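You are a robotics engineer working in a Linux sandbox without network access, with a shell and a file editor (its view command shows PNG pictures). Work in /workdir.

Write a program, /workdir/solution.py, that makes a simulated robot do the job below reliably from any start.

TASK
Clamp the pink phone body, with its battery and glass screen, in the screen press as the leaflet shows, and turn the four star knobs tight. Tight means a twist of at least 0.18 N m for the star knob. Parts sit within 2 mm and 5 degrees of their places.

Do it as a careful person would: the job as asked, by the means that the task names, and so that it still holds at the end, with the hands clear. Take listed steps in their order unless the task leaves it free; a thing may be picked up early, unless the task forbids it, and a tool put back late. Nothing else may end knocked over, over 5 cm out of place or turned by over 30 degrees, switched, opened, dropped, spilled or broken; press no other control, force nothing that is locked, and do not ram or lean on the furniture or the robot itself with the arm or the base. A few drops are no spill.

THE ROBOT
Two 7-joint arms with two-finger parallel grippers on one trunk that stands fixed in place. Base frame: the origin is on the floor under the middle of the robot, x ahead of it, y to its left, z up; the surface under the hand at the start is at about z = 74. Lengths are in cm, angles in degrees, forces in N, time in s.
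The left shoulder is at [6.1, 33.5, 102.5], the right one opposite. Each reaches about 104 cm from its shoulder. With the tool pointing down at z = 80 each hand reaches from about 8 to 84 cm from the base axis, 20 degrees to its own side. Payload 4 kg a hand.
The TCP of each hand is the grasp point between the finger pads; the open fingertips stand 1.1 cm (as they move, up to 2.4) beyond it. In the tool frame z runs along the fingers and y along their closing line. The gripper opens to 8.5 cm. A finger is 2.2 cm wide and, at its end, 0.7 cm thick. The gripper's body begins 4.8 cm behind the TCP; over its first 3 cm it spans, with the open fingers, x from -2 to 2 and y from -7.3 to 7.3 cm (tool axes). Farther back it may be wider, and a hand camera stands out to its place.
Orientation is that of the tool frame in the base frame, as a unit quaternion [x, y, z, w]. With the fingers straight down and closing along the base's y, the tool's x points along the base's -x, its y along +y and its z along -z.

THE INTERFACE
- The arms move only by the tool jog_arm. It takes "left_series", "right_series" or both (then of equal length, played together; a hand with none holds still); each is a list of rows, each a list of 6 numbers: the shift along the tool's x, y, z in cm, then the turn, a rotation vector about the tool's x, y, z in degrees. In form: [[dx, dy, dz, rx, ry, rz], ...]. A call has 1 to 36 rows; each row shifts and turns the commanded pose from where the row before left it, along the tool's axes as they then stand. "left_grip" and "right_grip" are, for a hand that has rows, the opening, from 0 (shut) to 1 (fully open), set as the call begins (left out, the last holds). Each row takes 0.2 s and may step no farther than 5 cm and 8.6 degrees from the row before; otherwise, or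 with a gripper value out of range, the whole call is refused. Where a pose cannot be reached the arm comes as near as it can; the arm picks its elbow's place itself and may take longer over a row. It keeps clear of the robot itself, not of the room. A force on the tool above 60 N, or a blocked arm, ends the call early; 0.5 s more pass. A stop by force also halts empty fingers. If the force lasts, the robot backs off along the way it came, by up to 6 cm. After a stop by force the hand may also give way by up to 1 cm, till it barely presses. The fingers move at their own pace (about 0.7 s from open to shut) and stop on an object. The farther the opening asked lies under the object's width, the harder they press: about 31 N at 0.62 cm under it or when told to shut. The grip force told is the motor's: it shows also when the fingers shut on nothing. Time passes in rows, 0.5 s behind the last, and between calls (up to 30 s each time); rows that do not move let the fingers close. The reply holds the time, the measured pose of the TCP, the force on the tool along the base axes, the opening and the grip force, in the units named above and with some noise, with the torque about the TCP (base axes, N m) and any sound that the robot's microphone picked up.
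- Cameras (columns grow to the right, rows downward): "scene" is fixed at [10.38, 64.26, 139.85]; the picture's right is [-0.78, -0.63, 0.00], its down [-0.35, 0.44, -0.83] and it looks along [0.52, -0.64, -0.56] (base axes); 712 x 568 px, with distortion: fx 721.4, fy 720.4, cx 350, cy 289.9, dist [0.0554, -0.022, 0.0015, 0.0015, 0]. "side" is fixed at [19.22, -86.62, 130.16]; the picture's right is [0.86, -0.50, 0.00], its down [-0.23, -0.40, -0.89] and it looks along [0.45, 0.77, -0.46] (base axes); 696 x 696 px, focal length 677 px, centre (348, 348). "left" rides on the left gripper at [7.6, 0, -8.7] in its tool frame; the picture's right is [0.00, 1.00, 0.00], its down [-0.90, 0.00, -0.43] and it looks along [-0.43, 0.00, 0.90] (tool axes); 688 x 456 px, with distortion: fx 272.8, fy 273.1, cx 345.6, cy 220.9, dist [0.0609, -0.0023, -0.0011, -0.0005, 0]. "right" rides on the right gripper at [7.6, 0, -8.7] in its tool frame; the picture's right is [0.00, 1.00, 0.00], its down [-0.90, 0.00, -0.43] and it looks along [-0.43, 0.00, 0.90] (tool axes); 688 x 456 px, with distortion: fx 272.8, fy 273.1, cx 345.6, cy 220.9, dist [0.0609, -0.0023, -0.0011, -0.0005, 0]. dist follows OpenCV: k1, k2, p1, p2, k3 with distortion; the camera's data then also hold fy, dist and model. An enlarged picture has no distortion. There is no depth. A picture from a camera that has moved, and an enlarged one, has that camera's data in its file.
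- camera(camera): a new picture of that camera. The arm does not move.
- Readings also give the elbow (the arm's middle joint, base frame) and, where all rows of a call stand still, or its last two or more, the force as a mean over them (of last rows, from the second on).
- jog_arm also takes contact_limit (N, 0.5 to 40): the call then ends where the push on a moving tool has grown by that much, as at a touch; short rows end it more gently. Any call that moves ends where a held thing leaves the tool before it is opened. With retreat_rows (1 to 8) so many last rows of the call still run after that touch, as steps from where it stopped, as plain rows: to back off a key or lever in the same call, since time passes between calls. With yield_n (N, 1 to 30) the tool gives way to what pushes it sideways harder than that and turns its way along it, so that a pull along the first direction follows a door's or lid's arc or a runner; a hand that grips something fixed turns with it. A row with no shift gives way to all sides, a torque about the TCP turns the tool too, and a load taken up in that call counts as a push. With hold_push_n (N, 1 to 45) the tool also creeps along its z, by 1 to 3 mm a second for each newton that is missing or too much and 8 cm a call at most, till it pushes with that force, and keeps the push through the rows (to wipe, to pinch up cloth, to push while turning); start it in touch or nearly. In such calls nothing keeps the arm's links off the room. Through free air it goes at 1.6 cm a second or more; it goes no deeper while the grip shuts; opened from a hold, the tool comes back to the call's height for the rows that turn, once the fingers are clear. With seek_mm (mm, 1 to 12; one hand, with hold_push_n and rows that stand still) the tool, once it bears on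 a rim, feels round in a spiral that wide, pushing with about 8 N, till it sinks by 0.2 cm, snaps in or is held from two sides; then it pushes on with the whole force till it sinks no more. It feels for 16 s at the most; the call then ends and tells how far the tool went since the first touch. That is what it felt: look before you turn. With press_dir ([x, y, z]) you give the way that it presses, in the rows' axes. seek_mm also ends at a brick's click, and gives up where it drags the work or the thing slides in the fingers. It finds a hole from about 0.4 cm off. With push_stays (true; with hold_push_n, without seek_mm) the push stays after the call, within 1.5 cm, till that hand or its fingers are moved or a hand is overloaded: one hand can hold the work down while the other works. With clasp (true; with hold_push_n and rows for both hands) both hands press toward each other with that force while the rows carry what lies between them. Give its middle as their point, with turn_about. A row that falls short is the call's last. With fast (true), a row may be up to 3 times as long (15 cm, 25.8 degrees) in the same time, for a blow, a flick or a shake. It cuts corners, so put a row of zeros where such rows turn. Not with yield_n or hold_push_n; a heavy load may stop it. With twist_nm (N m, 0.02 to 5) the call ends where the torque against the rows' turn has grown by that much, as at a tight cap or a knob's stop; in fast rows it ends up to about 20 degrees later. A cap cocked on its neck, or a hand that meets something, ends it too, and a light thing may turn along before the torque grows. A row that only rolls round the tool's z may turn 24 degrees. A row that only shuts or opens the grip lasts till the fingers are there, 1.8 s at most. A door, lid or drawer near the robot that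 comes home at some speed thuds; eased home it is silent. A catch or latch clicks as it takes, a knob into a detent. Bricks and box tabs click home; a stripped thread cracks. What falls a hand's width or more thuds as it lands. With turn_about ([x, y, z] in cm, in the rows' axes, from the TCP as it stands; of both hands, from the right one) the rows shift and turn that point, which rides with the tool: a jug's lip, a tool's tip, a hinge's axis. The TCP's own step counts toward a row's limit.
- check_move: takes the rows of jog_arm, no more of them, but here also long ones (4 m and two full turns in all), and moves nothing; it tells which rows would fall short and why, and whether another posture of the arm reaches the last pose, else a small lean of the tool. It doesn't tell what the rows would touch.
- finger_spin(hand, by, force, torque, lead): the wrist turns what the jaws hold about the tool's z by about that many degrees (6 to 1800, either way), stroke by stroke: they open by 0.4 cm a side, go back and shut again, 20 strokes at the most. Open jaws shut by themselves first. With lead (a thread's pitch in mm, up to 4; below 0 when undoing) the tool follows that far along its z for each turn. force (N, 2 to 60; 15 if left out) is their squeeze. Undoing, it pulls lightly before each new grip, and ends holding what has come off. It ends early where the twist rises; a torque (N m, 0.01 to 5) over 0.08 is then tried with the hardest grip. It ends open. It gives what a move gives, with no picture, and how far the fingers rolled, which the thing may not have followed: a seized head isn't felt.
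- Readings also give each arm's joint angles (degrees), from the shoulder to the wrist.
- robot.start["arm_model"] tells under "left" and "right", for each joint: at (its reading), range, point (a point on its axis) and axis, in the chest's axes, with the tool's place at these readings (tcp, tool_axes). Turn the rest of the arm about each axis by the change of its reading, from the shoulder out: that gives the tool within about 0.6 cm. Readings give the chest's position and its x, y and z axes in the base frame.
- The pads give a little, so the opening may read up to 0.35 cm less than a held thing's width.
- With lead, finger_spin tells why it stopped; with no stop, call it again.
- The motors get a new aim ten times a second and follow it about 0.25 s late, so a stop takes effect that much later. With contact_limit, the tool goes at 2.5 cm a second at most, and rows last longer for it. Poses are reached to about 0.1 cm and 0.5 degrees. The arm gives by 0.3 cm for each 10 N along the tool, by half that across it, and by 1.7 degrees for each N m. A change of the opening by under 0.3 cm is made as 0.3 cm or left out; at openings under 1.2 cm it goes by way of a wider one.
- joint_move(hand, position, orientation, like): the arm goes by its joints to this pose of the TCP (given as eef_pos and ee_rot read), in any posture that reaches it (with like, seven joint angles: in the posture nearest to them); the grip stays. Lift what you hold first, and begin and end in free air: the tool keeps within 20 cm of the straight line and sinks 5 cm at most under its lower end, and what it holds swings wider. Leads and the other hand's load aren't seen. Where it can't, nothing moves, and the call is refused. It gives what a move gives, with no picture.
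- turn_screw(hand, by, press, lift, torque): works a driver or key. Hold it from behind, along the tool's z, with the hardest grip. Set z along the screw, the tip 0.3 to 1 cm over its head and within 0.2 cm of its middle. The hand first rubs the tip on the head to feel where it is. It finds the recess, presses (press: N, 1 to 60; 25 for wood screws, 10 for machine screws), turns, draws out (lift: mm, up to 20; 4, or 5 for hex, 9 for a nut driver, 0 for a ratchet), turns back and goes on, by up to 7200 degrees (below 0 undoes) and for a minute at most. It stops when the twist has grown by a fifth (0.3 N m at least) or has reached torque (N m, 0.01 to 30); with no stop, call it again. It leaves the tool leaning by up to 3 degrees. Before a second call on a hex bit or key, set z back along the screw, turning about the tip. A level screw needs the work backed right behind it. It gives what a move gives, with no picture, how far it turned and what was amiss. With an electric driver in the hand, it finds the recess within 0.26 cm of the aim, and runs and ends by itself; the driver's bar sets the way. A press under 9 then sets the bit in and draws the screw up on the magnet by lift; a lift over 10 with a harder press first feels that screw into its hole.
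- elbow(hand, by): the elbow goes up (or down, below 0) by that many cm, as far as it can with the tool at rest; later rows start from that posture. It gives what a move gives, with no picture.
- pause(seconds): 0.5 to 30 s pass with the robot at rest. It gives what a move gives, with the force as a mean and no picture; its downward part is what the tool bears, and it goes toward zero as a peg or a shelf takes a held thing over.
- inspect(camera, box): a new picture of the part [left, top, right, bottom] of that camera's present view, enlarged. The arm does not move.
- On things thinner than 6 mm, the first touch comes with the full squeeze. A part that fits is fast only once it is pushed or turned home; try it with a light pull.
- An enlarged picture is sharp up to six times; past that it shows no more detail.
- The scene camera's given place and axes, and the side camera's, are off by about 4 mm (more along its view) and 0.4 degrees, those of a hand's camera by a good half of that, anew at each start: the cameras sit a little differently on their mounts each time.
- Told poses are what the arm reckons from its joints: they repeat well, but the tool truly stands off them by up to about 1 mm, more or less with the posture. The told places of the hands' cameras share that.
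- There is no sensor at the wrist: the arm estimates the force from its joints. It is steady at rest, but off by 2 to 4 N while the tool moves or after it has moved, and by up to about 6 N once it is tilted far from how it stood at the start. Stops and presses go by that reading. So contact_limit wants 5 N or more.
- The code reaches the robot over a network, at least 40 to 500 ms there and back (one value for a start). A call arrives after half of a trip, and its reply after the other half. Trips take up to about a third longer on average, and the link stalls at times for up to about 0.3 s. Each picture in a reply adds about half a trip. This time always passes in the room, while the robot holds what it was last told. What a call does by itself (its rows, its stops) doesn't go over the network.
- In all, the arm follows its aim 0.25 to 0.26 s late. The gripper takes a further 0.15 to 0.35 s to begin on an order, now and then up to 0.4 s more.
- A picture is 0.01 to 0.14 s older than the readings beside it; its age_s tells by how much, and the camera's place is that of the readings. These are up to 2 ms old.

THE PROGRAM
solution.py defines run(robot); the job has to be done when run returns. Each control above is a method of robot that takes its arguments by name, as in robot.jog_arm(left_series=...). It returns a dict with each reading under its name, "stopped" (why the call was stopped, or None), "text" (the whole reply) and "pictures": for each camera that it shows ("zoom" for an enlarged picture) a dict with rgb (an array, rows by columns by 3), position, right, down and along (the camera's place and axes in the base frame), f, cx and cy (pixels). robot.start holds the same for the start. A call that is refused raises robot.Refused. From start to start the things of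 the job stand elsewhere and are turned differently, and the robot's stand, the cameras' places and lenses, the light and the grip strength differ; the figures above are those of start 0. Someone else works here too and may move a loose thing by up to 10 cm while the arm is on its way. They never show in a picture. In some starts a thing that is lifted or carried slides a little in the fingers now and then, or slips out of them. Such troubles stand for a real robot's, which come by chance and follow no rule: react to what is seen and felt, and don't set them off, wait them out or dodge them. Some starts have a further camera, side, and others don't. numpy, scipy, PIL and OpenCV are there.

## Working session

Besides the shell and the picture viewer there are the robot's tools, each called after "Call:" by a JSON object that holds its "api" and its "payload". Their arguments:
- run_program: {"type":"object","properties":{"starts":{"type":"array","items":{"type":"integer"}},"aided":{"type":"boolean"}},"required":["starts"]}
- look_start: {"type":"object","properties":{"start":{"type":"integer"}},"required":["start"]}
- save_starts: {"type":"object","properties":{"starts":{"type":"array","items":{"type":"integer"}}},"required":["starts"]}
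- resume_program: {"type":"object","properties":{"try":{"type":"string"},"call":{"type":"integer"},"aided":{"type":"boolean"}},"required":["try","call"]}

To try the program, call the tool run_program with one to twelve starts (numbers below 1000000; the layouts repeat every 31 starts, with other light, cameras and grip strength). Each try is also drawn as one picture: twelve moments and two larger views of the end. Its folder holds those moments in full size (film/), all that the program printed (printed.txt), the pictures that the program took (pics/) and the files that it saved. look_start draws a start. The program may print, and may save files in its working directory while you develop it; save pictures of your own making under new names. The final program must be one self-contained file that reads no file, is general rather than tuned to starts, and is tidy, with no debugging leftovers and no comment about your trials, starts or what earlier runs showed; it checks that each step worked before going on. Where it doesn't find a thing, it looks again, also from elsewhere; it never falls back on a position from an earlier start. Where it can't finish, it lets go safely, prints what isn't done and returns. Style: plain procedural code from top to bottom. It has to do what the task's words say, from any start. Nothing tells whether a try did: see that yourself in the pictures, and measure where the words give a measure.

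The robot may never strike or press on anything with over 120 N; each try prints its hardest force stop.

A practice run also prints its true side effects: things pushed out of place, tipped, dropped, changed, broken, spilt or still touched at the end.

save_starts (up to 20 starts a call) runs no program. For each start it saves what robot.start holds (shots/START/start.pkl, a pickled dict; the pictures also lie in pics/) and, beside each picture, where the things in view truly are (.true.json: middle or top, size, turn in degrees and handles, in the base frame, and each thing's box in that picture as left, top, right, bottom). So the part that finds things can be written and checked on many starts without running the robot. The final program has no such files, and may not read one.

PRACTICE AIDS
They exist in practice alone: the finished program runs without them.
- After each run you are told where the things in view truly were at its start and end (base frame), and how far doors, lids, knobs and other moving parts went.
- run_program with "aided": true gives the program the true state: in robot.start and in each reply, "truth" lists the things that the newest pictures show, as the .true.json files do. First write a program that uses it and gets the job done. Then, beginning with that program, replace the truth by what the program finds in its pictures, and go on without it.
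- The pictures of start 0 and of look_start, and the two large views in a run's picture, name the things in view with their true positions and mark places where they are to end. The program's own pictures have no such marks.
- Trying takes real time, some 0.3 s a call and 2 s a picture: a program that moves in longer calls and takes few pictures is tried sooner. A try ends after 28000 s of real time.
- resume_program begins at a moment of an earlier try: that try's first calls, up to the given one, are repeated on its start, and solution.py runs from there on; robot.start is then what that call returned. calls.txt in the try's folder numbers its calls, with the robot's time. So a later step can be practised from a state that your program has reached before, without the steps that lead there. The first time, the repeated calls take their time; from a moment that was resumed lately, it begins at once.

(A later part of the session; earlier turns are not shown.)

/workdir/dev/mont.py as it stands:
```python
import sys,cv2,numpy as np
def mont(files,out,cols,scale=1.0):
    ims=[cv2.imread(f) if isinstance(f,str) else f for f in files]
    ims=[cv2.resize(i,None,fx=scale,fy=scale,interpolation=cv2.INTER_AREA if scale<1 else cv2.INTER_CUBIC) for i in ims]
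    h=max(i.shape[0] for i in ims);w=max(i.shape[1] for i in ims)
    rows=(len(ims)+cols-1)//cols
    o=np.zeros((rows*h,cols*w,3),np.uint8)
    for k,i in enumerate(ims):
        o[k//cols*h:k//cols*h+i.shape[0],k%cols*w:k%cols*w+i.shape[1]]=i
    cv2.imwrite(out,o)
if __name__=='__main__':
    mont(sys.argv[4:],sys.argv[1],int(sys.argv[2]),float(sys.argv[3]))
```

Call:
{"api": "run_program", "payload": {"starts": [22,23,24,25,26]}}

```text
start 22: the program ran to its end; ended at 1446 s after 1019 calls; force stops 0; side effects: none; picture: runs/031_start22/film.png
truly, at the start (base frame, cm): corner guide middle [79.6, 19.5, 75.2], turned 131.0 degrees; corner guide middle [83.5, -8.3, 75.2], turned 77.0 degrees; corner guide middle [46.3, 22.4, 75.2], turned -128.0 degrees; corner guide middle [37.8, -2.4, 75.2], turned 60.0 degrees; pink phone body middle [51.7, 39.7, 75.3], turned 14.0 degrees; slim battery middle [53.9, 31.0, 75.2], turned 14.0 degrees; glass screen middle [71.3, 41.3, 75.1], turned 19.0 degrees; foam pad middle [74.3, 32.8, 75.3], turned 19.0 degrees; pressure plate middle [49.4, -20.8, 74.5], turned -57.0 degrees; cross bar middle [49.6, 5.4, 74.5], turned -138.0 degrees; cross bar middle [65.9, -7.2, 74.5], turned -171.0 degrees; star knob middle [68.2, -16.4, 75.0], turned 100.0 degrees; star knob middle [57.3, -3.9, 75.0], turned -76.0 degrees; star knob middle [58.7, -11.5, 75.0], turned 105.0 degrees; star knob middle [73.7, -5.4, 75.0], turned 113.0 degrees; parts rest middle [52.8, 35.4, 74.5], turned -76.0 degrees
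truly, at the end (base frame, cm): corner guide middle [62.9, 20.9, 76.6], turned 90.0 degrees; corner guide middle [68.3, 9.0, 76.6], turned -90.0 degrees; corner guide middle [62.9, 9.0, 76.6], turned -180.0 degrees; corner guide middle [68.2, 20.9, 76.6], turned 0.0 degrees; pink phone body middle [65.6, 14.9, 75.9], turned -90.0 degrees; slim battery middle [65.7, 16.1, 76.1], turned -90.0 degrees; glass screen middle [65.6, 15.0, 76.4], turned -90.0 degrees; foam pad middle [65.5, 15.0, 76.9], turned -90.0 degrees; pressure plate middle [65.6, 15.0, 77.7], turned -90.0 degrees; cross bar middle [65.6, 18.5, 78.7], turned -90.0 degrees; cross bar middle [65.6, 11.4, 78.7], turned -90.0 degrees; star knob middle [60.8, 11.4, 80.2], turned -45.0 degrees; star knob middle [70.4, 11.4, 80.2], turned 138.0 degrees; star knob middle [70.4, 18.6, 80.2], turned -79.0 degrees; star knob middle [60.8, 18.6, 80.2], turned -46.0 degrees; purple cell middle [57.4, -43.5, 77.6], turned -90.0 degrees
Done: the phone is clamped and the four star knobs are tight.

start 23: the program ran to its end; ended at 1505 s after 1000 calls; force stops 0; side effects: none; picture: runs/031_start23/film.png
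truly, at the start (base frame, cm): corner guide middle [47.5, 15.3, 75.2], turned -23.0 degrees; corner guide middle [50.3, 3.0, 75.2], turned 77.0 degrees; corner guide middle [44.6, 9.4, 75.2], turned -63.0 degrees; corner guide middle [49.3, -16.4, 75.2], turned 71.0 degrees; pink phone body middle [44.6, 37.5, 75.3], turned -9.0 degrees; slim battery middle [43.2, 28.6, 75.2], turned -9.0 degrees; glass screen middle [68.7, 46.9, 75.1], turned -20.0 degrees; foam pad middle [65.6, 38.4, 75.3], turned -20.0 degrees; pressure plate middle [44.9, -4.1, 74.5], turned 175.0 degrees; cross bar middle [58.9, -9.2, 74.5], turned 57.0 degrees; cross bar middle [79.0, -13.0, 74.5], turned 78.0 degrees; star knob middle [43.1, -17.7, 75.0], turned 108.0 degrees; star knob middle [68.5, -8.5, 75.0], turned -179.0 degrees; star knob middle [74.3, 26.0, 75.0], turned -36.0 degrees; star knob middle [67.7, 0.8, 75.0], turned -115.0 degrees; parts rest middle [43.9, 33.0, 74.5], turned -99.0 degrees
truly, at the end (base frame, cm): corner guide middle [63.2, 20.9, 76.6], turned 0.0 degrees; corner guide middle [57.8, 20.9, 76.6], turned 90.0 degrees; corner guide middle [63.2, 9.0, 76.6], turned -90.0 degrees; corner guide middle [57.9, 9.0, 76.6], turned -180.0 degrees; pink phone body middle [60.6, 15.0, 75.9], turned -90.0 degrees; slim battery middle [60.6, 16.2, 76.1], turned -90.0 degrees; glass screen middle [60.6, 14.9, 76.4], turned -90.0 degrees; foam pad middle [60.6, 14.9, 76.9], turned -90.0 degrees; pressure plate middle [60.5, 14.9, 77.7], turned 91.0 degrees; cross bar middle [60.5, 18.6, 78.7], turned 90.0 degrees; cross bar middle [60.6, 11.3, 78.7], turned 90.0 degrees; star knob middle [55.7, 11.4, 80.2], turned -40.0 degrees; star knob middle [55.7, 18.6,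 80.2], turned 18.0 degrees; star knob middle [65.3, 11.4, 80.2], turned 78.0 degrees; star knob middle [65.3, 18.6, 80.2], turned 50.0 degrees; purple cell middle [52.4, -43.5, 77.6], turned -90.0 degrees
Done: the phone is clamped and the four star knobs are tight.

start 24: the program ran to its end; ended at 1700 s after 1009 calls; force stops 0; side effects: none; picture: runs/031_start24/film.png
truly, at the start (base frame, cm): corner guide middle [46.6, 2.2, 75.2], turned 1.0 degrees; corner guide middle [48.6, 9.8, 75.2], turned 153.0 degrees; corner guide middle [67.4, -24.5, 75.2], turned -44.0 degrees; corner guide middle [58.1, -33.4, 75.2], turned -167.0 degrees; pink phone body middle [53.2, 26.8, 75.3], turned -10.0 degrees; slim battery middle [51.7, 17.9, 75.2], turned -10.0 degrees; glass screen middle [67.9, 25.3, 75.1], turned -10.0 degrees; foam pad middle [66.5, 16.5, 75.3], turned -10.0 degrees; pressure plate middle [46.2, -28.4, 74.5], turned 9.0 degrees; cross bar middle [40.0, 0.2, 74.5], turned 28.0 degrees; cross bar middle [71.6, -32.6, 74.5], turned 87.0 degrees; star knob middle [73.1, -17.8, 75.0], turned -58.0 degrees; star knob middle [71.7, -10.7, 75.0], turned 93.0 degrees; star knob middle [73.9, 8.8, 75.0], turned -178.0 degrees; star knob middle [38.2, -9.3, 75.0], turned -95.0 degrees; parts rest middle [52.5, 22.4, 74.5], turned -100.0 degrees
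truly, at the end (base frame, cm): corner guide middle [63.3, 6.0, 76.6], turned 0.0 degrees; corner guide middle [58.0, -6.0, 76.6], turned 180.0 degrees; corner guide middle [63.3, -6.0, 76.6], turned -90.0 degrees; corner guide middle [58.0, 6.0, 76.6], turned 90.0 degrees; pink phone body middle [60.7, 0.0, 75.9], turned -90.0 degrees; slim battery middle [60.7, 1.1, 76.1], turned -90.0 degrees; glass screen middle [60.7, 0.0, 76.4], turned -90.0 degrees; foam pad middle [60.7, -0.1, 76.9], turned -91.0 degrees; pressure plate middle [60.6, 0.0, 77.7], turned 90.0 degrees; cross bar middle [60.6, 3.5, 78.7], turned 90.0 degrees; cross bar middle [60.6, -3.6, 78.7], turned 90.0 degrees; star knob middle [65.4, -3.6, 80.2], turned 125.0 degrees; star knob middle [65.4, 3.6, 80.2], turned -137.0 degrees; star knob middle [55.8, 3.6, 80.2], turned 9.0 degrees; star knob middle [55.8, -3.6, 80.2], turned 79.0 degrees; purple cell middle [52.4, -46.5, 77.6], turned -90.0 degrees
Done: the phone is clamped and the four star knobs are tight.

start 25: the program ran to its end; ended at 180 s after 110 calls; force stops 0; side effects: none; picture: runs/031_start25/film.png
truly, at the start (base frame, cm): corner guide middle [73.6, -7.1, 75.2], turned -67.0 degrees; corner guide middle [75.6, -33.7, 75.2], turned 140.0 degrees; corner guide middle [72.8, -13.0, 75.2], turned -75.0 degrees; corner guide middle [49.6, -31.9, 75.2], turned 41.0 degrees; pink phone body middle [42.9, 19.0, 75.3], turned -28.0 degrees; slim battery middle [38.7, 11.1, 75.2], turned -28.0 degrees; glass screen middle [67.2, 22.1, 75.1], turned -18.0 degrees; foam pad middle [64.3, 13.6, 75.3], turned -18.0 degrees; pressure plate middle [66.8, -25.2, 74.5], turned -89.0 degrees; cross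 bar middle [89.3, -36.3, 74.5], turned 29.0 degrees; cross bar middle [56.6, -32.4, 74.5], turned 160.0 degrees; star knob middle [67.7, -44.2, 75.0], turned 34.0 degrees; star knob middle [46.1, -40.2, 75.0], turned 43.0 degrees; star knob middle [55.9, -20.4, 75.0], turned -90.0 degrees; star knob middle [41.1, -15.1, 75.0], turned 17.0 degrees; press base middle [60.5, -5.0, 76.9], turned -90.0 degrees
truly, at the end (base frame, cm): corner guide middle [73.6, -7.1, 75.2], turned -67.0 degrees; corner guide middle [75.6, -33.7, 75.2], turned 140.0 degrees; corner guide middle [72.8, -13.0, 75.2], turned -75.0 degrees; corner guide middle [49.6, -31.9, 75.2], turned 41.0 degrees; pink phone body middle [42.9, 19.0, 75.3], turned -28.0 degrees; slim battery middle [38.7, 11.1, 75.2], turned -28.0 degrees; glass screen middle [67.2, 22.1, 75.1], turned -18.0 degrees; foam pad middle [64.3, 13.6, 75.3], turned -18.0 degrees; pressure plate middle [66.8, -25.2, 74.5], turned -89.0 degrees; cross bar middle [89.3, -36.3, 74.5], turned 29.0 degrees; cross bar middle [56.6, -32.4, 74.5], turned 160.0 degrees; star knob middle [67.7, -44.2, 75.0], turned 34.0 degrees; star knob middle [46.1, -40.2, 75.0], turned 43.0 degrees; star knob middle [55.9, -20.4, 75.0], turned -90.0 degrees; star knob middle [41.1, -15.1, 75.0], turned 17.0 degrees; purple cell middle [52.4, -51.5, 77.6], turned -90.0 degrees
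Not finished: the press was not found. Still to do: corner guide, phone body, battery, glass screen, foam pad, pressure plate, cross bar, star knob, tightening the star knobs.

start 26: the program ran to its end; ended at 1595 s after 1006 calls; force stops 0; side effects: none; picture: runs/031_start26/film.png
truly, at the start (base frame, cm): corner guide middle [46.9, 2.2, 75.2], turned -7.0 degrees; corner guide middle [54.5, -2.6, 75.2], turned 28.0 degrees; corner guide middle [45.9, 17.6, 75.2], turned 167.0 degrees; corner guide middle [46.3, -6.6, 75.2], turned -38.0 degrees; pink phone body middle [58.2, 39.0, 75.3], turned 5.0 degrees; slim battery middle [59.1, 30.0, 75.2], turned 5.0 degrees; glass screen middle [73.3, 39.0, 75.1], turned -8.0 degrees; foam pad middle [72.2, 30.1, 75.3], turned -8.0 degrees; pressure plate middle [63.4, -18.2, 74.5], turned 94.0 degrees; cross bar middle [75.0, 0.5, 74.5], turned -179.0 degrees; cross bar middle [75.1, -23.4, 74.5], turned -95.0 degrees; star knob middle [54.1, 9.7, 75.0], turned 79.0 degrees; star knob middle [69.7, -6.9, 75.0], turned -104.0 degrees; star knob middle [57.2, -29.4, 75.0], turned -144.0 degrees; star knob middle [85.7, -18.9, 75.0], turned -146.0 degrees; purple cell middle [57.4, -36.5, 77.6], turned -90.0 degrees
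truly, at the end (base frame, cm): corner guide middle [68.2, 4.1, 76.6], turned 0.0 degrees; corner guide middle [62.9, 16.0, 76.6], turned 90.0 degrees; corner guide middle [62.9, 4.1, 76.6], turned 180.0 degrees; corner guide middle [68.2, 16.0, 76.6], turned 0.0 degrees; pink phone body middle [65.6, 10.0, 75.9], turned -90.0 degrees; slim battery middle [65.6, 11.1, 76.1], turned -90.0 degrees; glass screen middle [65.6, 10.0, 76.4], turned -90.0 degrees; foam pad middle [65.5, 10.1, 76.9], turned -90.0 degrees; pressure plate middle [65.5, 10.1, 77.7], turned 90.0 degrees; cross bar middle [65.5, 13.6, 78.7], turned 90.0 degrees; cross bar middle [65.6, 6.4, 78.7], turned -90.0 degrees; star knob middle [70.3, 13.6, 80.2], turned -80.0 degrees; star knob middle [60.7, 13.6, 80.2], turned 90.0 degrees; star knob middle [60.7, 6.4, 80.2], turned 95.0 degrees; star knob middle [70.3, 6.4, 80.2], turned 97.0 degrees; purple cell middle [57.4, -44.5, 77.6], turned -90.0 degrees
Done: the phone is clamped and the four star knobs are tight.
```

```bash
cd /workdir; ls; ls src dev runs | head -150; wc -l src/*; ls runs/031_start25 runs/031_start25/pics | head -80
```

```text
dev
pics
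runs
shots
solution.py
src
start0
view
dev:
build.py
c10.py
c11.py
c12.py
c9.py
cal1.py
cal2.py
core.py
debug.py
dims.py
ed.py
f1.py
final_031.py
h1.py
k1.py
l0.py
l1.py
l2.py
l3.py
l4.py
l5.py
leaf.py
lf
lg
lib0.py
m1.py
mont.py
ortho.py
p1.py
p2.py
p3.py
p4.py
p5.py
pic.py
q1.py
src_021
src_027
src_031
st1.py
t1.py
t2.py
t3.py
t4.py
x1.py
x2.py
x3.py
x4.py
x5.py
x6.py
x7.py
x8.py
x9.py
xd.py
xe.py
xf.py
xk.py
xr.py
xs.py

runs:
003_start0
004_start0
005_start0
005_start10
005_start2
006_start0
007_start0
008_start0
009_start0
009_start10
009_start2
010_start0
011_start0
011_start10
011_start2
011_start5
012_start5
013_start10
013_start3
013_start5
014_start10
015_start10
016_start10
017_start2
017_start3
017_start4
017_start6
018_start2
018_start3
018_start4
018_start6
019_start1
019_start7
019_start8
019_start9
020_start1
020_start11
020_start7
020_start8
021_start0
021_start10
021_start12
021_start13
021_start14
021_start15
021_start16
021_start17
021_start18
021_start3
021_start5
021_start6
022_start15
023_start1
023_start11
023_start15
023_start18
023_start19
023_start2
023_start20
023_start21
023_start4
023_start7
023_start8
023_start9
024_start15
025_start1
026_start1
027_start33
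027_start34
027_start36
027_start37
027_start40
027_start43
027_start44
027_start45
027_start47
027_start48
027_start50
027_start51
028_start33
028_start40
028_start44
028_start50
029_start31
029_start32
029_start35
029_start38
029_start39
029_start41
   100 src/a_geom.py
   102 src/b_shapes.py
   105 src/c_parts.py
   268 src/d_vision.py
   324 src/e_arm.py
   102 src/f_look.py
   143 src/g_find.py
   188 src/g_gone.py
   282 src/h_handle.py
   412 src/i_act.py
   138 src/k_knobs.py
    20 src/y_begin.py
    33 src/z_run.py
  2217 total
runs/031_start25:
calls.txt
film
film.png
pics
printed.txt
solution.py

runs/031_start25/pics:
000_left.json
000_left.png
000_right.json
000_right.png
000_scene.json
000_scene.png
000_side.json
000_side.png
001_left.json
001_left.png
002_right.json
002_right.png
003_scene.json
003_scene.png
004_left.json
004_left.png
005_right.json
005_right.png
013_left.json
013_left.png
014_zoom.json
014_zoom.png
015_zoom.json
015_zoom.png
019_left.json
019_left.png
020_zoom.json
020_zoom.png
021_zoom.json
021_zoom.png
025_left.json
025_left.png
026_zoom.json
026_zoom.png
027_zoom.json
027_zoom.png
032_right.json
032_right.png
034_zoom.json
034_zoom.png
035_zoom.json
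035_zoom.png
039_right.json
039_right.png
040_zoom.json
040_zoom.png
041_zoom.json
041_zoom.png
045_right.json
045_right.png
046_zoom.json
046_zoom.png
047_zoom.json
047_zoom.png
050_scene.json
050_scene.png
051_left.json
051_left.png
052_right.json
052_right.png
056_left.json
056_left.png
057_zoom.json
057_zoom.png
058_zoom.json
058_zoom.png
062_left.json
062_left.png
063_zoom.json
063_zoom.png
064_zoom.json
```

```bash
cd /workdir; cat src/f_look.py src/g_find.py
```

```text
# ---------------------------------------------------------------- looking with the hands

def look(job, hand, points=None):
    """A picture from the hand, enlarged round the points if any are given."""
    if points is None:
        picture = call(job, "camera", camera=hand)["pictures"][hand]
    else:
        lens = dict(job["lens"][hand], pose=tool(job, hand) @ job["mount"][hand])
        pixels = np.clip(project(lens, points)[0], 0, lens["size"])
        low, high = pixels.min(0), pixels.max(0)
        half = lens["size"] / 2 * np.clip(((high - low) / lens["size"]).max(), 0.17, 0.9)
        middle = np.clip((low + high) / 2, half, lens["size"] - half)
        box = [int(v) for v in np.r_[middle - half, middle + half]]
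        picture = call(job, "inspect", camera=hand, box=box)["pictures"]["zoom"]
    shot = make_shot(picture, job["correction"][hand])
    shot["tool"] = shot["told"] @ inv(job["mount"][hand])
    shot["cover"] = hand_cover(opening(job, hand), shot["tool"])
    return shot


def around(kind, pose, margin):
    x0, x1, y0, y1, z0, z1 = (-9.5, 9.5, -6.2, 6.2, 0, 2) if kind == "press" else part_box(kind)
    return apply(pose, box_points(x0 - margin, x1 + margin, y0 - margin, y1 + margin, z0, z1, 99))


def view_pose(job, hand, point, distance, rolls=None):
    """A tool pose from which the hand's camera looks at the point as steeply as it can."""
    boxes = obstacles(job, hand) if job["press"] else None
    outward = bearing(point - job["shoulder"][hand])
    roll_now = posture(job, hand, job["aim"][hand])[3]
    choices = []
    for lean in range(0, 70, 8):
        for roll in rolls or range(-140, 141, 35):
            pose = turn(z=outward) @ turn(y=-lean) @ turn(z=180 - roll) @ DOWN
            camera = pose @ job["mount"][hand]
            pose = shift(*(point - apply(camera, (0, -0.1 * distance, distance)))) @ pose
            choices.append((180 - tilt_of(camera) + 0.3 * lean + 0.08 * abs(roll - roll_now), pose))
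    for _, pose in sorted(choices, key=lambda choice: choice[0]):
        if reachable(job, hand, pose) and (boxes is None or room(job, hand, pose, FULL_WIDTH, boxes) > 1):
            return pose
    return None


def calibrate(job, hand):
    """Measure the press, and from it and the fingertips how the hand's camera sits. Tells whether that worked."""
    take_turn(job, hand)
    press = job["press"][hand]
    way = 1 if posture(job, hand, job["aim"][hand])[3] > 0 else -1
    stations = []
    for roll, distance in ((120, 30), (30, 20), (-80, 23)):
        pose = view_pose(job, hand, apply(press, (0, 0, MAT_TOP)), distance, [way * roll, way * (roll - 30)])
        if pose is None:
            continue
        travel(job, hand, pose, FULL_WIDTH)
        call(job, "pause", seconds=0.5)
        at = tool(job, hand)
        job["views"].append(look(job, hand))
        stations.append((at, look(job, hand, around("press", press, 1.5)),
                         look(job, hand, apply(at, PADS["point"] * (1, 1.1, 1)))))
    if len(stations) < 2:
        return False
    mount = job["mount"][hand]
    mount = mount @ nudge(np.mean([gap(at @ mount, shot["told"]) for at, shot, _ in stations], 0))
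    job["mount"][hand] = mount
    correction = np.zeros(6)
    for rough in (True, False, False):
        sights = []
        for _, scene, fingers in stations:
            if rough:
                fit = search(scene, SHAPES["press"], turned(press, (-1.5, 0, 1.5)), 2.5, (1,) * 6)
            else:
                fit = refine([scene], SHAPES["press"], press, (0.1,) * 6, 0.15)
            if fit["share"] > 0.5:
                sights.append((fit, None))
            at = fingers["told"] @ inv(mount)
            fit = max((refine([fingers], PADS, at, (0.3, 0.3, 0.4, 0.2, 0.2, 0.2), reach)
                       for reach in (0.5, 0.25, 0.1)), key=lambda other: other["share"])
            if fit["share"] > (0.85 if rough else 0.7):
                sights.append((fit, at))
        if sum(at is None for _, at in sights) < 2:
            return False
        weights = [np.sqrt(agreement(fit["matches"][0], fit["pose"], 0.07) * fit["matches"][0]["length"]) / 0.02
                   for fit, _ in sights]

        def errors(x):
            out = [x[:6] / (0.2, 0.2, 0.3, 0.2, 0.2, 0.2), x[9:11] / 0.2]
            for (fit, at), weight, play in zip(sights, weights, x[12:].reshape(-1, 6)):
                match = fit["matches"][0]
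                match["shot"]["pose"] = match["shot"]["told"] @ nudge(x[:6])
                pose = level(press, press[2, 3]) @ nudge(x[6:12]) if at is None else at
                out += [misfit(match, pose @ nudge(play)) * weight, play / (0.03, 0.03, 0.03, 0.05, 0.05, 0.05)]
            return np.concatenate(out)

        x = least_squares(errors, np.r_[correction, np.zeros(6 + 6 * len(sights))], loss="soft_l1", max_nfev=25).x
        correction, press = x[:6], level(press, press[2, 3]) @ nudge(x[6:12])
        for _, scene, fingers in stations:
            scene["pose"], fingers["pose"] = (shot["told"] @ nudge(correction) for shot in (scene, fingers))
    job["correction"][hand], job["press"][hand], job["site"] = nudge(correction), press, level(press, press[2, 3])
    note("calibrated", hand, correction, gap(turn(z=-90), press), np.array([f["share"] for f, _ in sights]))
    return True


# ---------------------------------------------------------------- finding things

RAILS = {"body": 2.3, "battery": 2.3, "glass": 3.5, "foam": 3.5}
LYING = (1, 1, 0.012, 0.05, 0.05, 10)
SURVEY = ((-22, 3), (-12, -16), (22, -8), (25, 14), (-2, 10), (36, -18), (8, -18), (-26, -14))


def spot_press(job):
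    """Take a first fix on the press from all cameras; its y is to point away from the robot."""
    shots = [make_shot(call(job, "camera", camera="scene")["pictures"]["scene"])]
    fits = []
    for shot in shots + [look(job, hand) for hand in HANDS]:
        for _, pose in proposals(shot, "press", np.array([60.0, 0.0, BENCH]), 45)[:3]:
            pose = pose if pose[0, 1] > 0 else pose @ turn(z=180)
            fit = search(shot, SHAPES["press"], turned(pose, (-2, 0, 2)), 1.0, LYING, step=0.25)
            if fit["share"] > 0.45 and tone_share(shot, "press", fit["pose"]) > 0.6:
                fits.append((fit["share"] * fit["length"] / norm(gap(shot["pose"], pose)[:3]), fit["pose"]))
    return max(fits, key=lambda fit: fit[0])[1] if fits else None


def find_press(job):
    """Find the press and measure it with each hand, till both agree."""
    for _ in range(3):
        pose = spot_press(job)
        if pose is not None:
            job["site"], job["press"] = pose, dict.fromkeys(HANDS, pose)
            if (all(calibrate(job, hand) for hand in HANDS)
                    and all(abs(gap(*job["press"].values())[:3]) < (0.5, 0.5, 0.25))):
                return
        note("NOPRESS")
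        for hand in HANDS:
            park(job, hand)
    raise GiveUp("the press was not found")


def find_leaflet(job):
    start = job["press"]["left"] @ shift(y=19)
    fits = [search(shot, LEAFLET, turned(start, (-3, 0, 3)), 12, (1, 1, 0.01, 0.01, 0.01, 2), step=0.4)
            for shot in job.pop("views")]
    best = max(fits, key=lambda fit: fit["share"] ** 2 * fit["length"])
    note("leaflet", gap(job["press"]["left"], best["pose"]), best["share"], best["length"])
    if best["share"] > 0.45 and best["length"] > 40:
        job["leaflet"] = best["pose"]


def assembly(job, kinds=tuple(KINDS), but=None):
    return join(SHAPES["press"], *[moved(SHAPES[kind], seat) for kind, seat in job["placed"]
                                   if kind in kinds and seat is not but])


def cover_of(job, hand, pose):
    """Triangles of all known things that may hide a part lying at the pose."""
    return np.concatenate([apply(job["press"][hand], assembly(job)["triangle"])] + [
        apply(part["pose"], block(*part_box(part["kind"]))["triangle"])
        for part in job["loose"] if 2 < apart(part["pose"], pose) < 15])


def supports(job, hand, kind):
    """The heights at which a part of this kind may lie."""
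    return job["press"][hand][2, 3] + np.array([RACK_TOP, 0.0] if kind in RAILS else [0.0])


def along_sight(shot, pose, z):
    """The pose at that height which the shot shows at the same place."""
    ray = pose[:3, 3] - shot["pose"][:3, 3]
    return shift(*(ray * (z - pose[2, 3]) / ray[2])) @ pose


def foot_shows(shot, pose):
    """Whether there is brass where an upright knob would have its dark top."""
    pixels = project(shot, apply(pose, ring(circle(0.5), KINDS["knob"]["size"][2])))[0]
    return likeness(sample(shot["rgb"], pixels[None]), BRASS).mean() > 0.3


def sight(job, hand, kind, pose, angles, least):
    """Look closely for a part that lies level near the pose. Gives its pose if that share of its edges shows."""
    shot, cover = look(job, hand, around(kind, pose, 1.4)), cover_of(job, hand, pose)
    fit = max((search(shot, SHAPES[kind], turned(along_sight(shot, pose, z), angles), 0.9, LYING, cover)
               for z in supports(job, hand, kind)),
              key=lambda fit: quality(fit) - 0.12 * abs(fit["pose"][2, 3] - pose[2, 3]))
    show("sight " + kind, shot, fit)
    note("  sight", kind, fit["pose"][:3, 3], gap(pose, fit["pose"]), fit["share"], fit["weakest"], fit["length"], tone_share(shot, kind, fit["pose"], cover))
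    there = (fit["share"] > least and fit["weakest"] > (0.1 if kind == "knob" else 0.3)
             and fit["length"] > 1.5 * sum(KINDS[kind]["size"][:2])
             and tone_share(shot, kind, fit["pose"], cover) > 0.45
             and not (kind == "knob" and foot_shows(shot, fit["pose"])))
    return level(fit["pose"], fit["pose"][2, 3]) if there else None


def rack_under(kind, pose):
    """Boxes round the rails and ties of the rack on which a part lies."""
    x = RAILS[kind]
    return [obstacle(half, *b) for half in turned(pose, (0, 180))
            for b in ((x - 0.3, x + 0.3, -4.5, 4.5, -2, -0.15), (-x, x, 3.2, 3.9, -2, -0.4))]


def missing(job, kind):
    known = [k for k, _ in job["placed"]] + [part["kind"] for part in job["loose"]]
    return len(SEATS[kind]) - known.count(kind)


def scan(job, hand, point):
    """Look round the point for the parts whose places are not known."""
    shot = look(job, hand)
    show("scan", shot)
    for kind in ("body", "foam", "plate", "guide", "glass", "battery", "knob", "bar"):
        angles = {"guide": range(0, 360, 12), "knob": range(0, 60, 10)}.get(kind) or [
            a + b for a in (-3, 0, 3) for b in range(0, KINDS[kind]["period"], 180)]
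        for z in supports(job, hand, kind):
            for _, pose in proposals(shot, kind, np.r_[point[:2], z], 28) if missing(job, kind) else []:
                middle = pose[None, :3, 3] + (0, 0, 0.2)
                if not missing(job, kind) or pose[0, 3] < BENCH_FRONT or distances(middle, obstacles(job, hand)) < 0.1:
                    continue
                cover = cover_of(job, hand, pose)
                fit = search(shot, SHAPES[kind], turned(pose, angles), 1.5, LYING, cover, 0.2)
                unhidden = visible(shot, SHAPES[kind], fit["pose"])["length"].sum()
                if (fit["share"] < 0.45 or fit["length"] < 0.6 * unhidden
                        or tone_share(shot, kind, fit["pose"], cover) < 0.4):
                    continue
                pose = sight(job, hand, kind, fit["pose"], angles, 0.55)
                if pose is None:
                    job["glimpses"].append((kind, fit["pose"]))
                elif distances(pose[None, :3, 3] + (0, 0, 0.2), obstacles(job, hand)) > 0.25:
                    job["loose"].append({"kind": kind, "pose": pose})
                    if kind in RAILS:
                        job["racks"].setdefault(kind, rack_under(kind, level(pose, supports(job, hand, kind)[0])))


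def survey(job, kinds, near=None):
    """Look over the bench from place to place till all parts of these kinds are found."""
    points = [] if near is None else [np.r_[near[:2, 3], BENCH]]
    for offset, rolls in ((0, None), (5, (-90, 90, -60, 60))):
        points += [apply(job["site"], (x + offset, y - offset, 0)) for x, y in SURVEY]
        while points and any(missing(job, kind) for kind in kinds):
            point = points.pop(0)
            hand = "left" if point[1] > 0 else "right"
            pose = view_pose(job, hand, point, 36, rolls)
            if pose is not None:
                take_turn(job, hand)
                travel(job, hand, pose, FULL_WIDTH)
                scan(job, hand, point)
```

```bash
cd /workdir; cat dev/c9.py dev/core.py dev/build.py dev/debug.py; cat runs/031_start25/printed.txt; cut -c1-150 runs/031_start25/calls.txt | head -120; ls runs | tail -30
```

```text
from core import *
import core
def offline(run,hand,showit=False):
    j=load_job(run);calls=[l.split() for l in open(f'runs/{run}/calls.txt')]
    ns=[int(c[0]) for c in calls if c[-1]=='pause'][:6];ns=ns[:3] if hand=='left' else ns[3:]
    j['correction'][hand]=np.eye(4);j['views']=[]
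    q=[load_shot(run,n+k,j,hand) for n in ns for k in(1,2,3)]
    core.take_turn=core.travel=core.call=lambda *a,**k:None
    core.view_pose=lambda *a:1
    core.tool=lambda *a:q[0]['tool']
    core.look=lambda *a:q.pop(0)
    fits=[];_r=core.__dict__.setdefault('_refine',core.refine)
    def r2(*a,**k):
        f=_r(*a,**k);fits.append(f);return f
    core.refine=r2
    j['press'][hand]=level(j['press'][hand],74)@nudge(np.random.normal(0,1,6)*(.5,.5,.01,0,0,.5))
    print(run,end='');core.calibrate(j,hand)
    if showit:
        for f in fits[-6:]: print(gap(f['matches'][0]['shot']['tool'],f['pose']) if f['length']<40 else gap(j['press'][hand],f['pose']),f['share'],f['length'])
        mont([draw(f) for f in fits[-6::2]+fits[-5::2]],'view/a.png',3,.85)
if __name__=='__main__':
    for a in sys.argv[1:]:
        r,h=a.split(':');offline(r,h,len(sys.argv)==2)
import glob,pickle,sys,time,json,os
sys.path.insert(0,'/workdir/dev')
from mont import mont
for _f in sorted(glob.glob('/workdir/src/[a-y]_*.py')): exec(compile(open(_f).read(),_f,'exec'))
np.set_printoptions(precision=3,suppress=True,linewidth=200)
def draw(fit,k=0,img=None,shot=None):
    if not fit['matches']: return np.clip(shot['rgb'][:,:,::-1]*1.2,0,255).astype(np.uint8).copy() if img is None else img
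    m=fit['matches'][k]
    if img is None: img=np.clip(m['shot']['rgb'][:,:,::-1]*1.2,0,255).astype(np.uint8).copy()
    px=project(m['shot'],apply(fit['pose'],m['point']))[0];a=agreement(m,fit['pose'],.09)
    for p,w in zip(px,a): cv2.circle(img,(int(p[0]*16),int(p[1]*16)),16,(0,255,0) if w>.5 else (0,0,255),-1,cv2.LINE_AA,4)
    return img
def tool_of(r,h):
    T=np.eye(4);T[:3,:3]=Rotation.from_quat(r[h+'_ee_rot']).as_matrix();T[:3,3]=r[h+'_eef_pos'];return T
def note(*a): print('  ',*[round(float(x),3) if isinstance(x,(float,np.floating)) else x for x in a])
def show(*a): pass
def load_shot(run,n,job,hand=None,width=8.5):
    calls=[int(l.split()[0]) for l in open(f'/workdir/runs/{run}/calls.txt') if l.split()[-1] in('camera','inspect')]
    fs=sorted((f for f in glob.glob(f'/workdir/runs/{run}/pics/*.json') if '/000_' not in f and 'true' not in f),key=lambda f:int(os.path.basename(f).split('_')[0]))
    f=fs[calls.index(n)];p=json.load(open(f));p['rgb']=cv2.imread(f[:-4]+'png')[:,:,::-1]
    hand=hand or f.split('_')[-1][:-5]
    sh=make_shot(p,job['correction'][hand]);sh['tool']=sh['told']@inv(job['mount'][hand]);sh['cover']=hand_cover(width,sh['tool']);return sh
def load_job(run): return pickle.load(open(f'/workdir/runs/{run}/job.pkl','rb'))
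import glob,sys,re,base64,zlib
src=''.join(open(f).read() for f in sorted(glob.glob('/workdir/src/[a-z]_*.py')))
if len(sys.argv)>1 and sys.argv[1]=='final':
    src=''.join(l for l in src.splitlines(True) if not re.match(r'\s*(note|show|mark)\(',l))
    src=src.rstrip()+'\n'
else:
    src+=open('/workdir/dev/debug.py').read()
    for f in sys.argv[1:]:
        src+='_JOB=%r\n'%base64.b64encode(zlib.compress(open(f,'rb').read())) if f.endswith('.pkl') else open(f).read()
compile(src,'s','exec')
open('/workdir/solution.py','w').write(src)

# ======== development only
import pickle as _pk, time as _tm, os as _os
np.set_printoptions(precision=2,suppress=True,linewidth=220)
_D={'n':0,'k':0,'log':[],'t':_tm.time(),'clock':0}
def note(*a):
    line=' '.join(['[%d %.0fs]'%(_D['n'],_D['clock'])]+[str(round(float(x),2) if isinstance(x,(float,np.floating)) else x) for x in a])
    open('log.txt','a').write(line+'\n')
    if isinstance(a[0],str) and a[0].isupper() and a[0] not in('PLAN','PLACED'): _D['log'].append(line[:90])
def finish():
    print('; '.join(_D['log'])[-600:],'cpu %.0f real %.0f'%(_tm.process_time(),_tm.time()-_D['t']))
def show(tag,shot,*fits):
    img=np.clip(shot['rgb'][:,:,::-1]*1.2,0,255).astype(np.uint8).copy()
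    for fit in fits:
        for m in fit['matches']:
            if m['shot']['rgb'] is not shot['rgb']: continue
            px=project(m['shot'],apply(fit['pose'],m['point']))[0];a=agreement(m,fit['pose'],.09)
            for p,w in zip(px,a): cv2.circle(img,(int(p[0]*16),int(p[1]*16)),16,(0,255,0) if w>.5 else (255,0,255),-1,cv2.LINE_AA,4)
    cv2.putText(img,'%d %s %s'%(_D['n'],tag,' '.join('%.2f'%f['share'] for f in fits)),(5,20),0,.7,(0,255,255),2)
    _D['k']+=1
    cv2.imwrite('dbg_%04d_%s.jpg'%(_D['n'],tag.replace(' ','_')),img)
_call=call
def call(job,control,**arguments):
    r=_call(job,control,**arguments);_D['n']+=1;_D['clock']=r.get('clock',_D['clock'])
    extra=[l for l in r['text'].split('\n') if not l.startswith(('left_','right_','chest','clock','left joints','right joints'))] if control not in('inspect','camera') else []
    if extra: note('   <%s>'%control,' | '.join(extra)[:300])
    return r
def mark(job,name=None):
    if 'shots' in job: job=dict(job,shots=[dict(s,rgb=cv2.imencode('.jpg',np.clip(s['rgb'],0,255).astype(np.uint8),[1,95])[1]) for s in job['shots']])
    _pk.dump({k:v for k,v in job.items() if k not in('robot','now')},open(name or 'job_%04d.pkl'%_D['n'],'wb'))
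def resumed(robot):
    import base64,zlib
    job=_pk.loads(zlib.decompress(base64.b64decode(_JOB)));job.update(robot=robot,now=robot.start)
    for h in HANDS: job['aim'][h]=tool(job,h)
    return job
_run=run
def run(robot):
    _run(robot);finish()
Not finished: the press was not found. Still to do: corner guide, phone body, battery, glass screen, foam pad, pressure plate, cross bar, star knob, tightening the star knobs.
1 0.2 s camera
2 0.7 s camera
3 1.1 s camera
4 1.6 s camera
5 2.0 s camera
6 13.0 s jog_arm
7 14.6 s jog_arm
8 22.2 s joint_move
9 24.6 s jog_arm
10 25.9 s pause
11 26.2 s camera
12 26.6 s inspect
13 27.1 s inspect
14 31.8 s jog_arm
15 33.2 s pause
16 33.5 s camera
17 33.9 s inspect
18 34.4 s inspect
19 38.1 s jog_arm
20 39.4 s pause
21 39.7 s camera
22 40.2 s inspect
23 40.6 s inspect
24 46.4 s jog_arm
25 50.0 s jog_arm
26 51.3 s pause
27 51.6 s camera
28 52.1 s inspect
29 52.5 s inspect
30 57.3 s jog_arm
31 58.7 s pause
32 59.0 s camera
33 59.4 s inspect
34 59.9 s inspect
35 63.7 s jog_arm
36 65.0 s pause
37 65.3 s camera
38 65.8 s inspect
39 66.2 s inspect
40 71.4 s jog_arm
41 71.7 s camera
42 72.2 s camera
43 72.7 s camera
44 79.9 s jog_arm
45 81.2 s pause
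46 81.5 s camera
47 81.9 s inspect
48 82.4 s inspect
49 86.4 s jog_arm
50 87.7 s pause
51 88.0 s camera
52 88.5 s inspect
53 88.9 s inspect
54 92.7 s jog_arm
55 94.0 s pause
56 94.3 s camera
57 94.8 s inspect
58 95.2 s inspect
59 101.0 s jog_arm
60 105.1 s jog_arm
61 106.4 s pause
62 106.8 s camera
63 107.2 s inspect
64 107.7 s inspect
65 111.7 s jog_arm
66 113.0 s pause
67 113.3 s camera
68 113.7 s inspect
69 114.2 s inspect
70 118.0 s jog_arm
71 119.3 s pause
72 119.6 s camera
73 120.1 s inspect
74 120.5 s inspect
75 125.9 s jog_arm
76 126.2 s camera
77 126.7 s camera
78 127.1 s camera
79 134.3 s jog_arm
80 135.7 s pause
81 136.0 s camera
82 136.4 s inspect
83 136.9 s inspect
84 140.9 s jog_arm
85 142.2 s pause
86 142.4 s camera
87 142.9 s inspect
88 143.4 s inspect
89 147.2 s jog_arm
90 148.5 s pause
91 148.8 s camera
92 149.2 s inspect
93 149.7 s inspect
94 155.4 s jog_arm
95 159.3 s jog_arm
96 160.6 s pause
97 160.9 s camera
98 161.3 s inspect
99 161.8 s inspect
100 165.8 s jog_arm
101 167.1 s pause
102 167.4 s camera
103 167.9 s inspect
104 168.4 s inspect
105 172.1 s jog_arm
106 173.5 s pause
107 173.8 s camera
108 174.2 s inspect
109 174.7 s inspect
110 179.9 s jog_arm
027_start40
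027_start43
027_start44
027_start45
027_start47
027_start48
027_start50
027_start51
028_start33
028_start40
028_start44
028_start50
029_start31
029_start32
029_start35
029_start38
029_start39
029_start41
029_start42
029_start46
029_start49
029_start52
029_start74
029_start79
030_start46
031_start22
031_start23
031_start24
031_start25
031_start26
```

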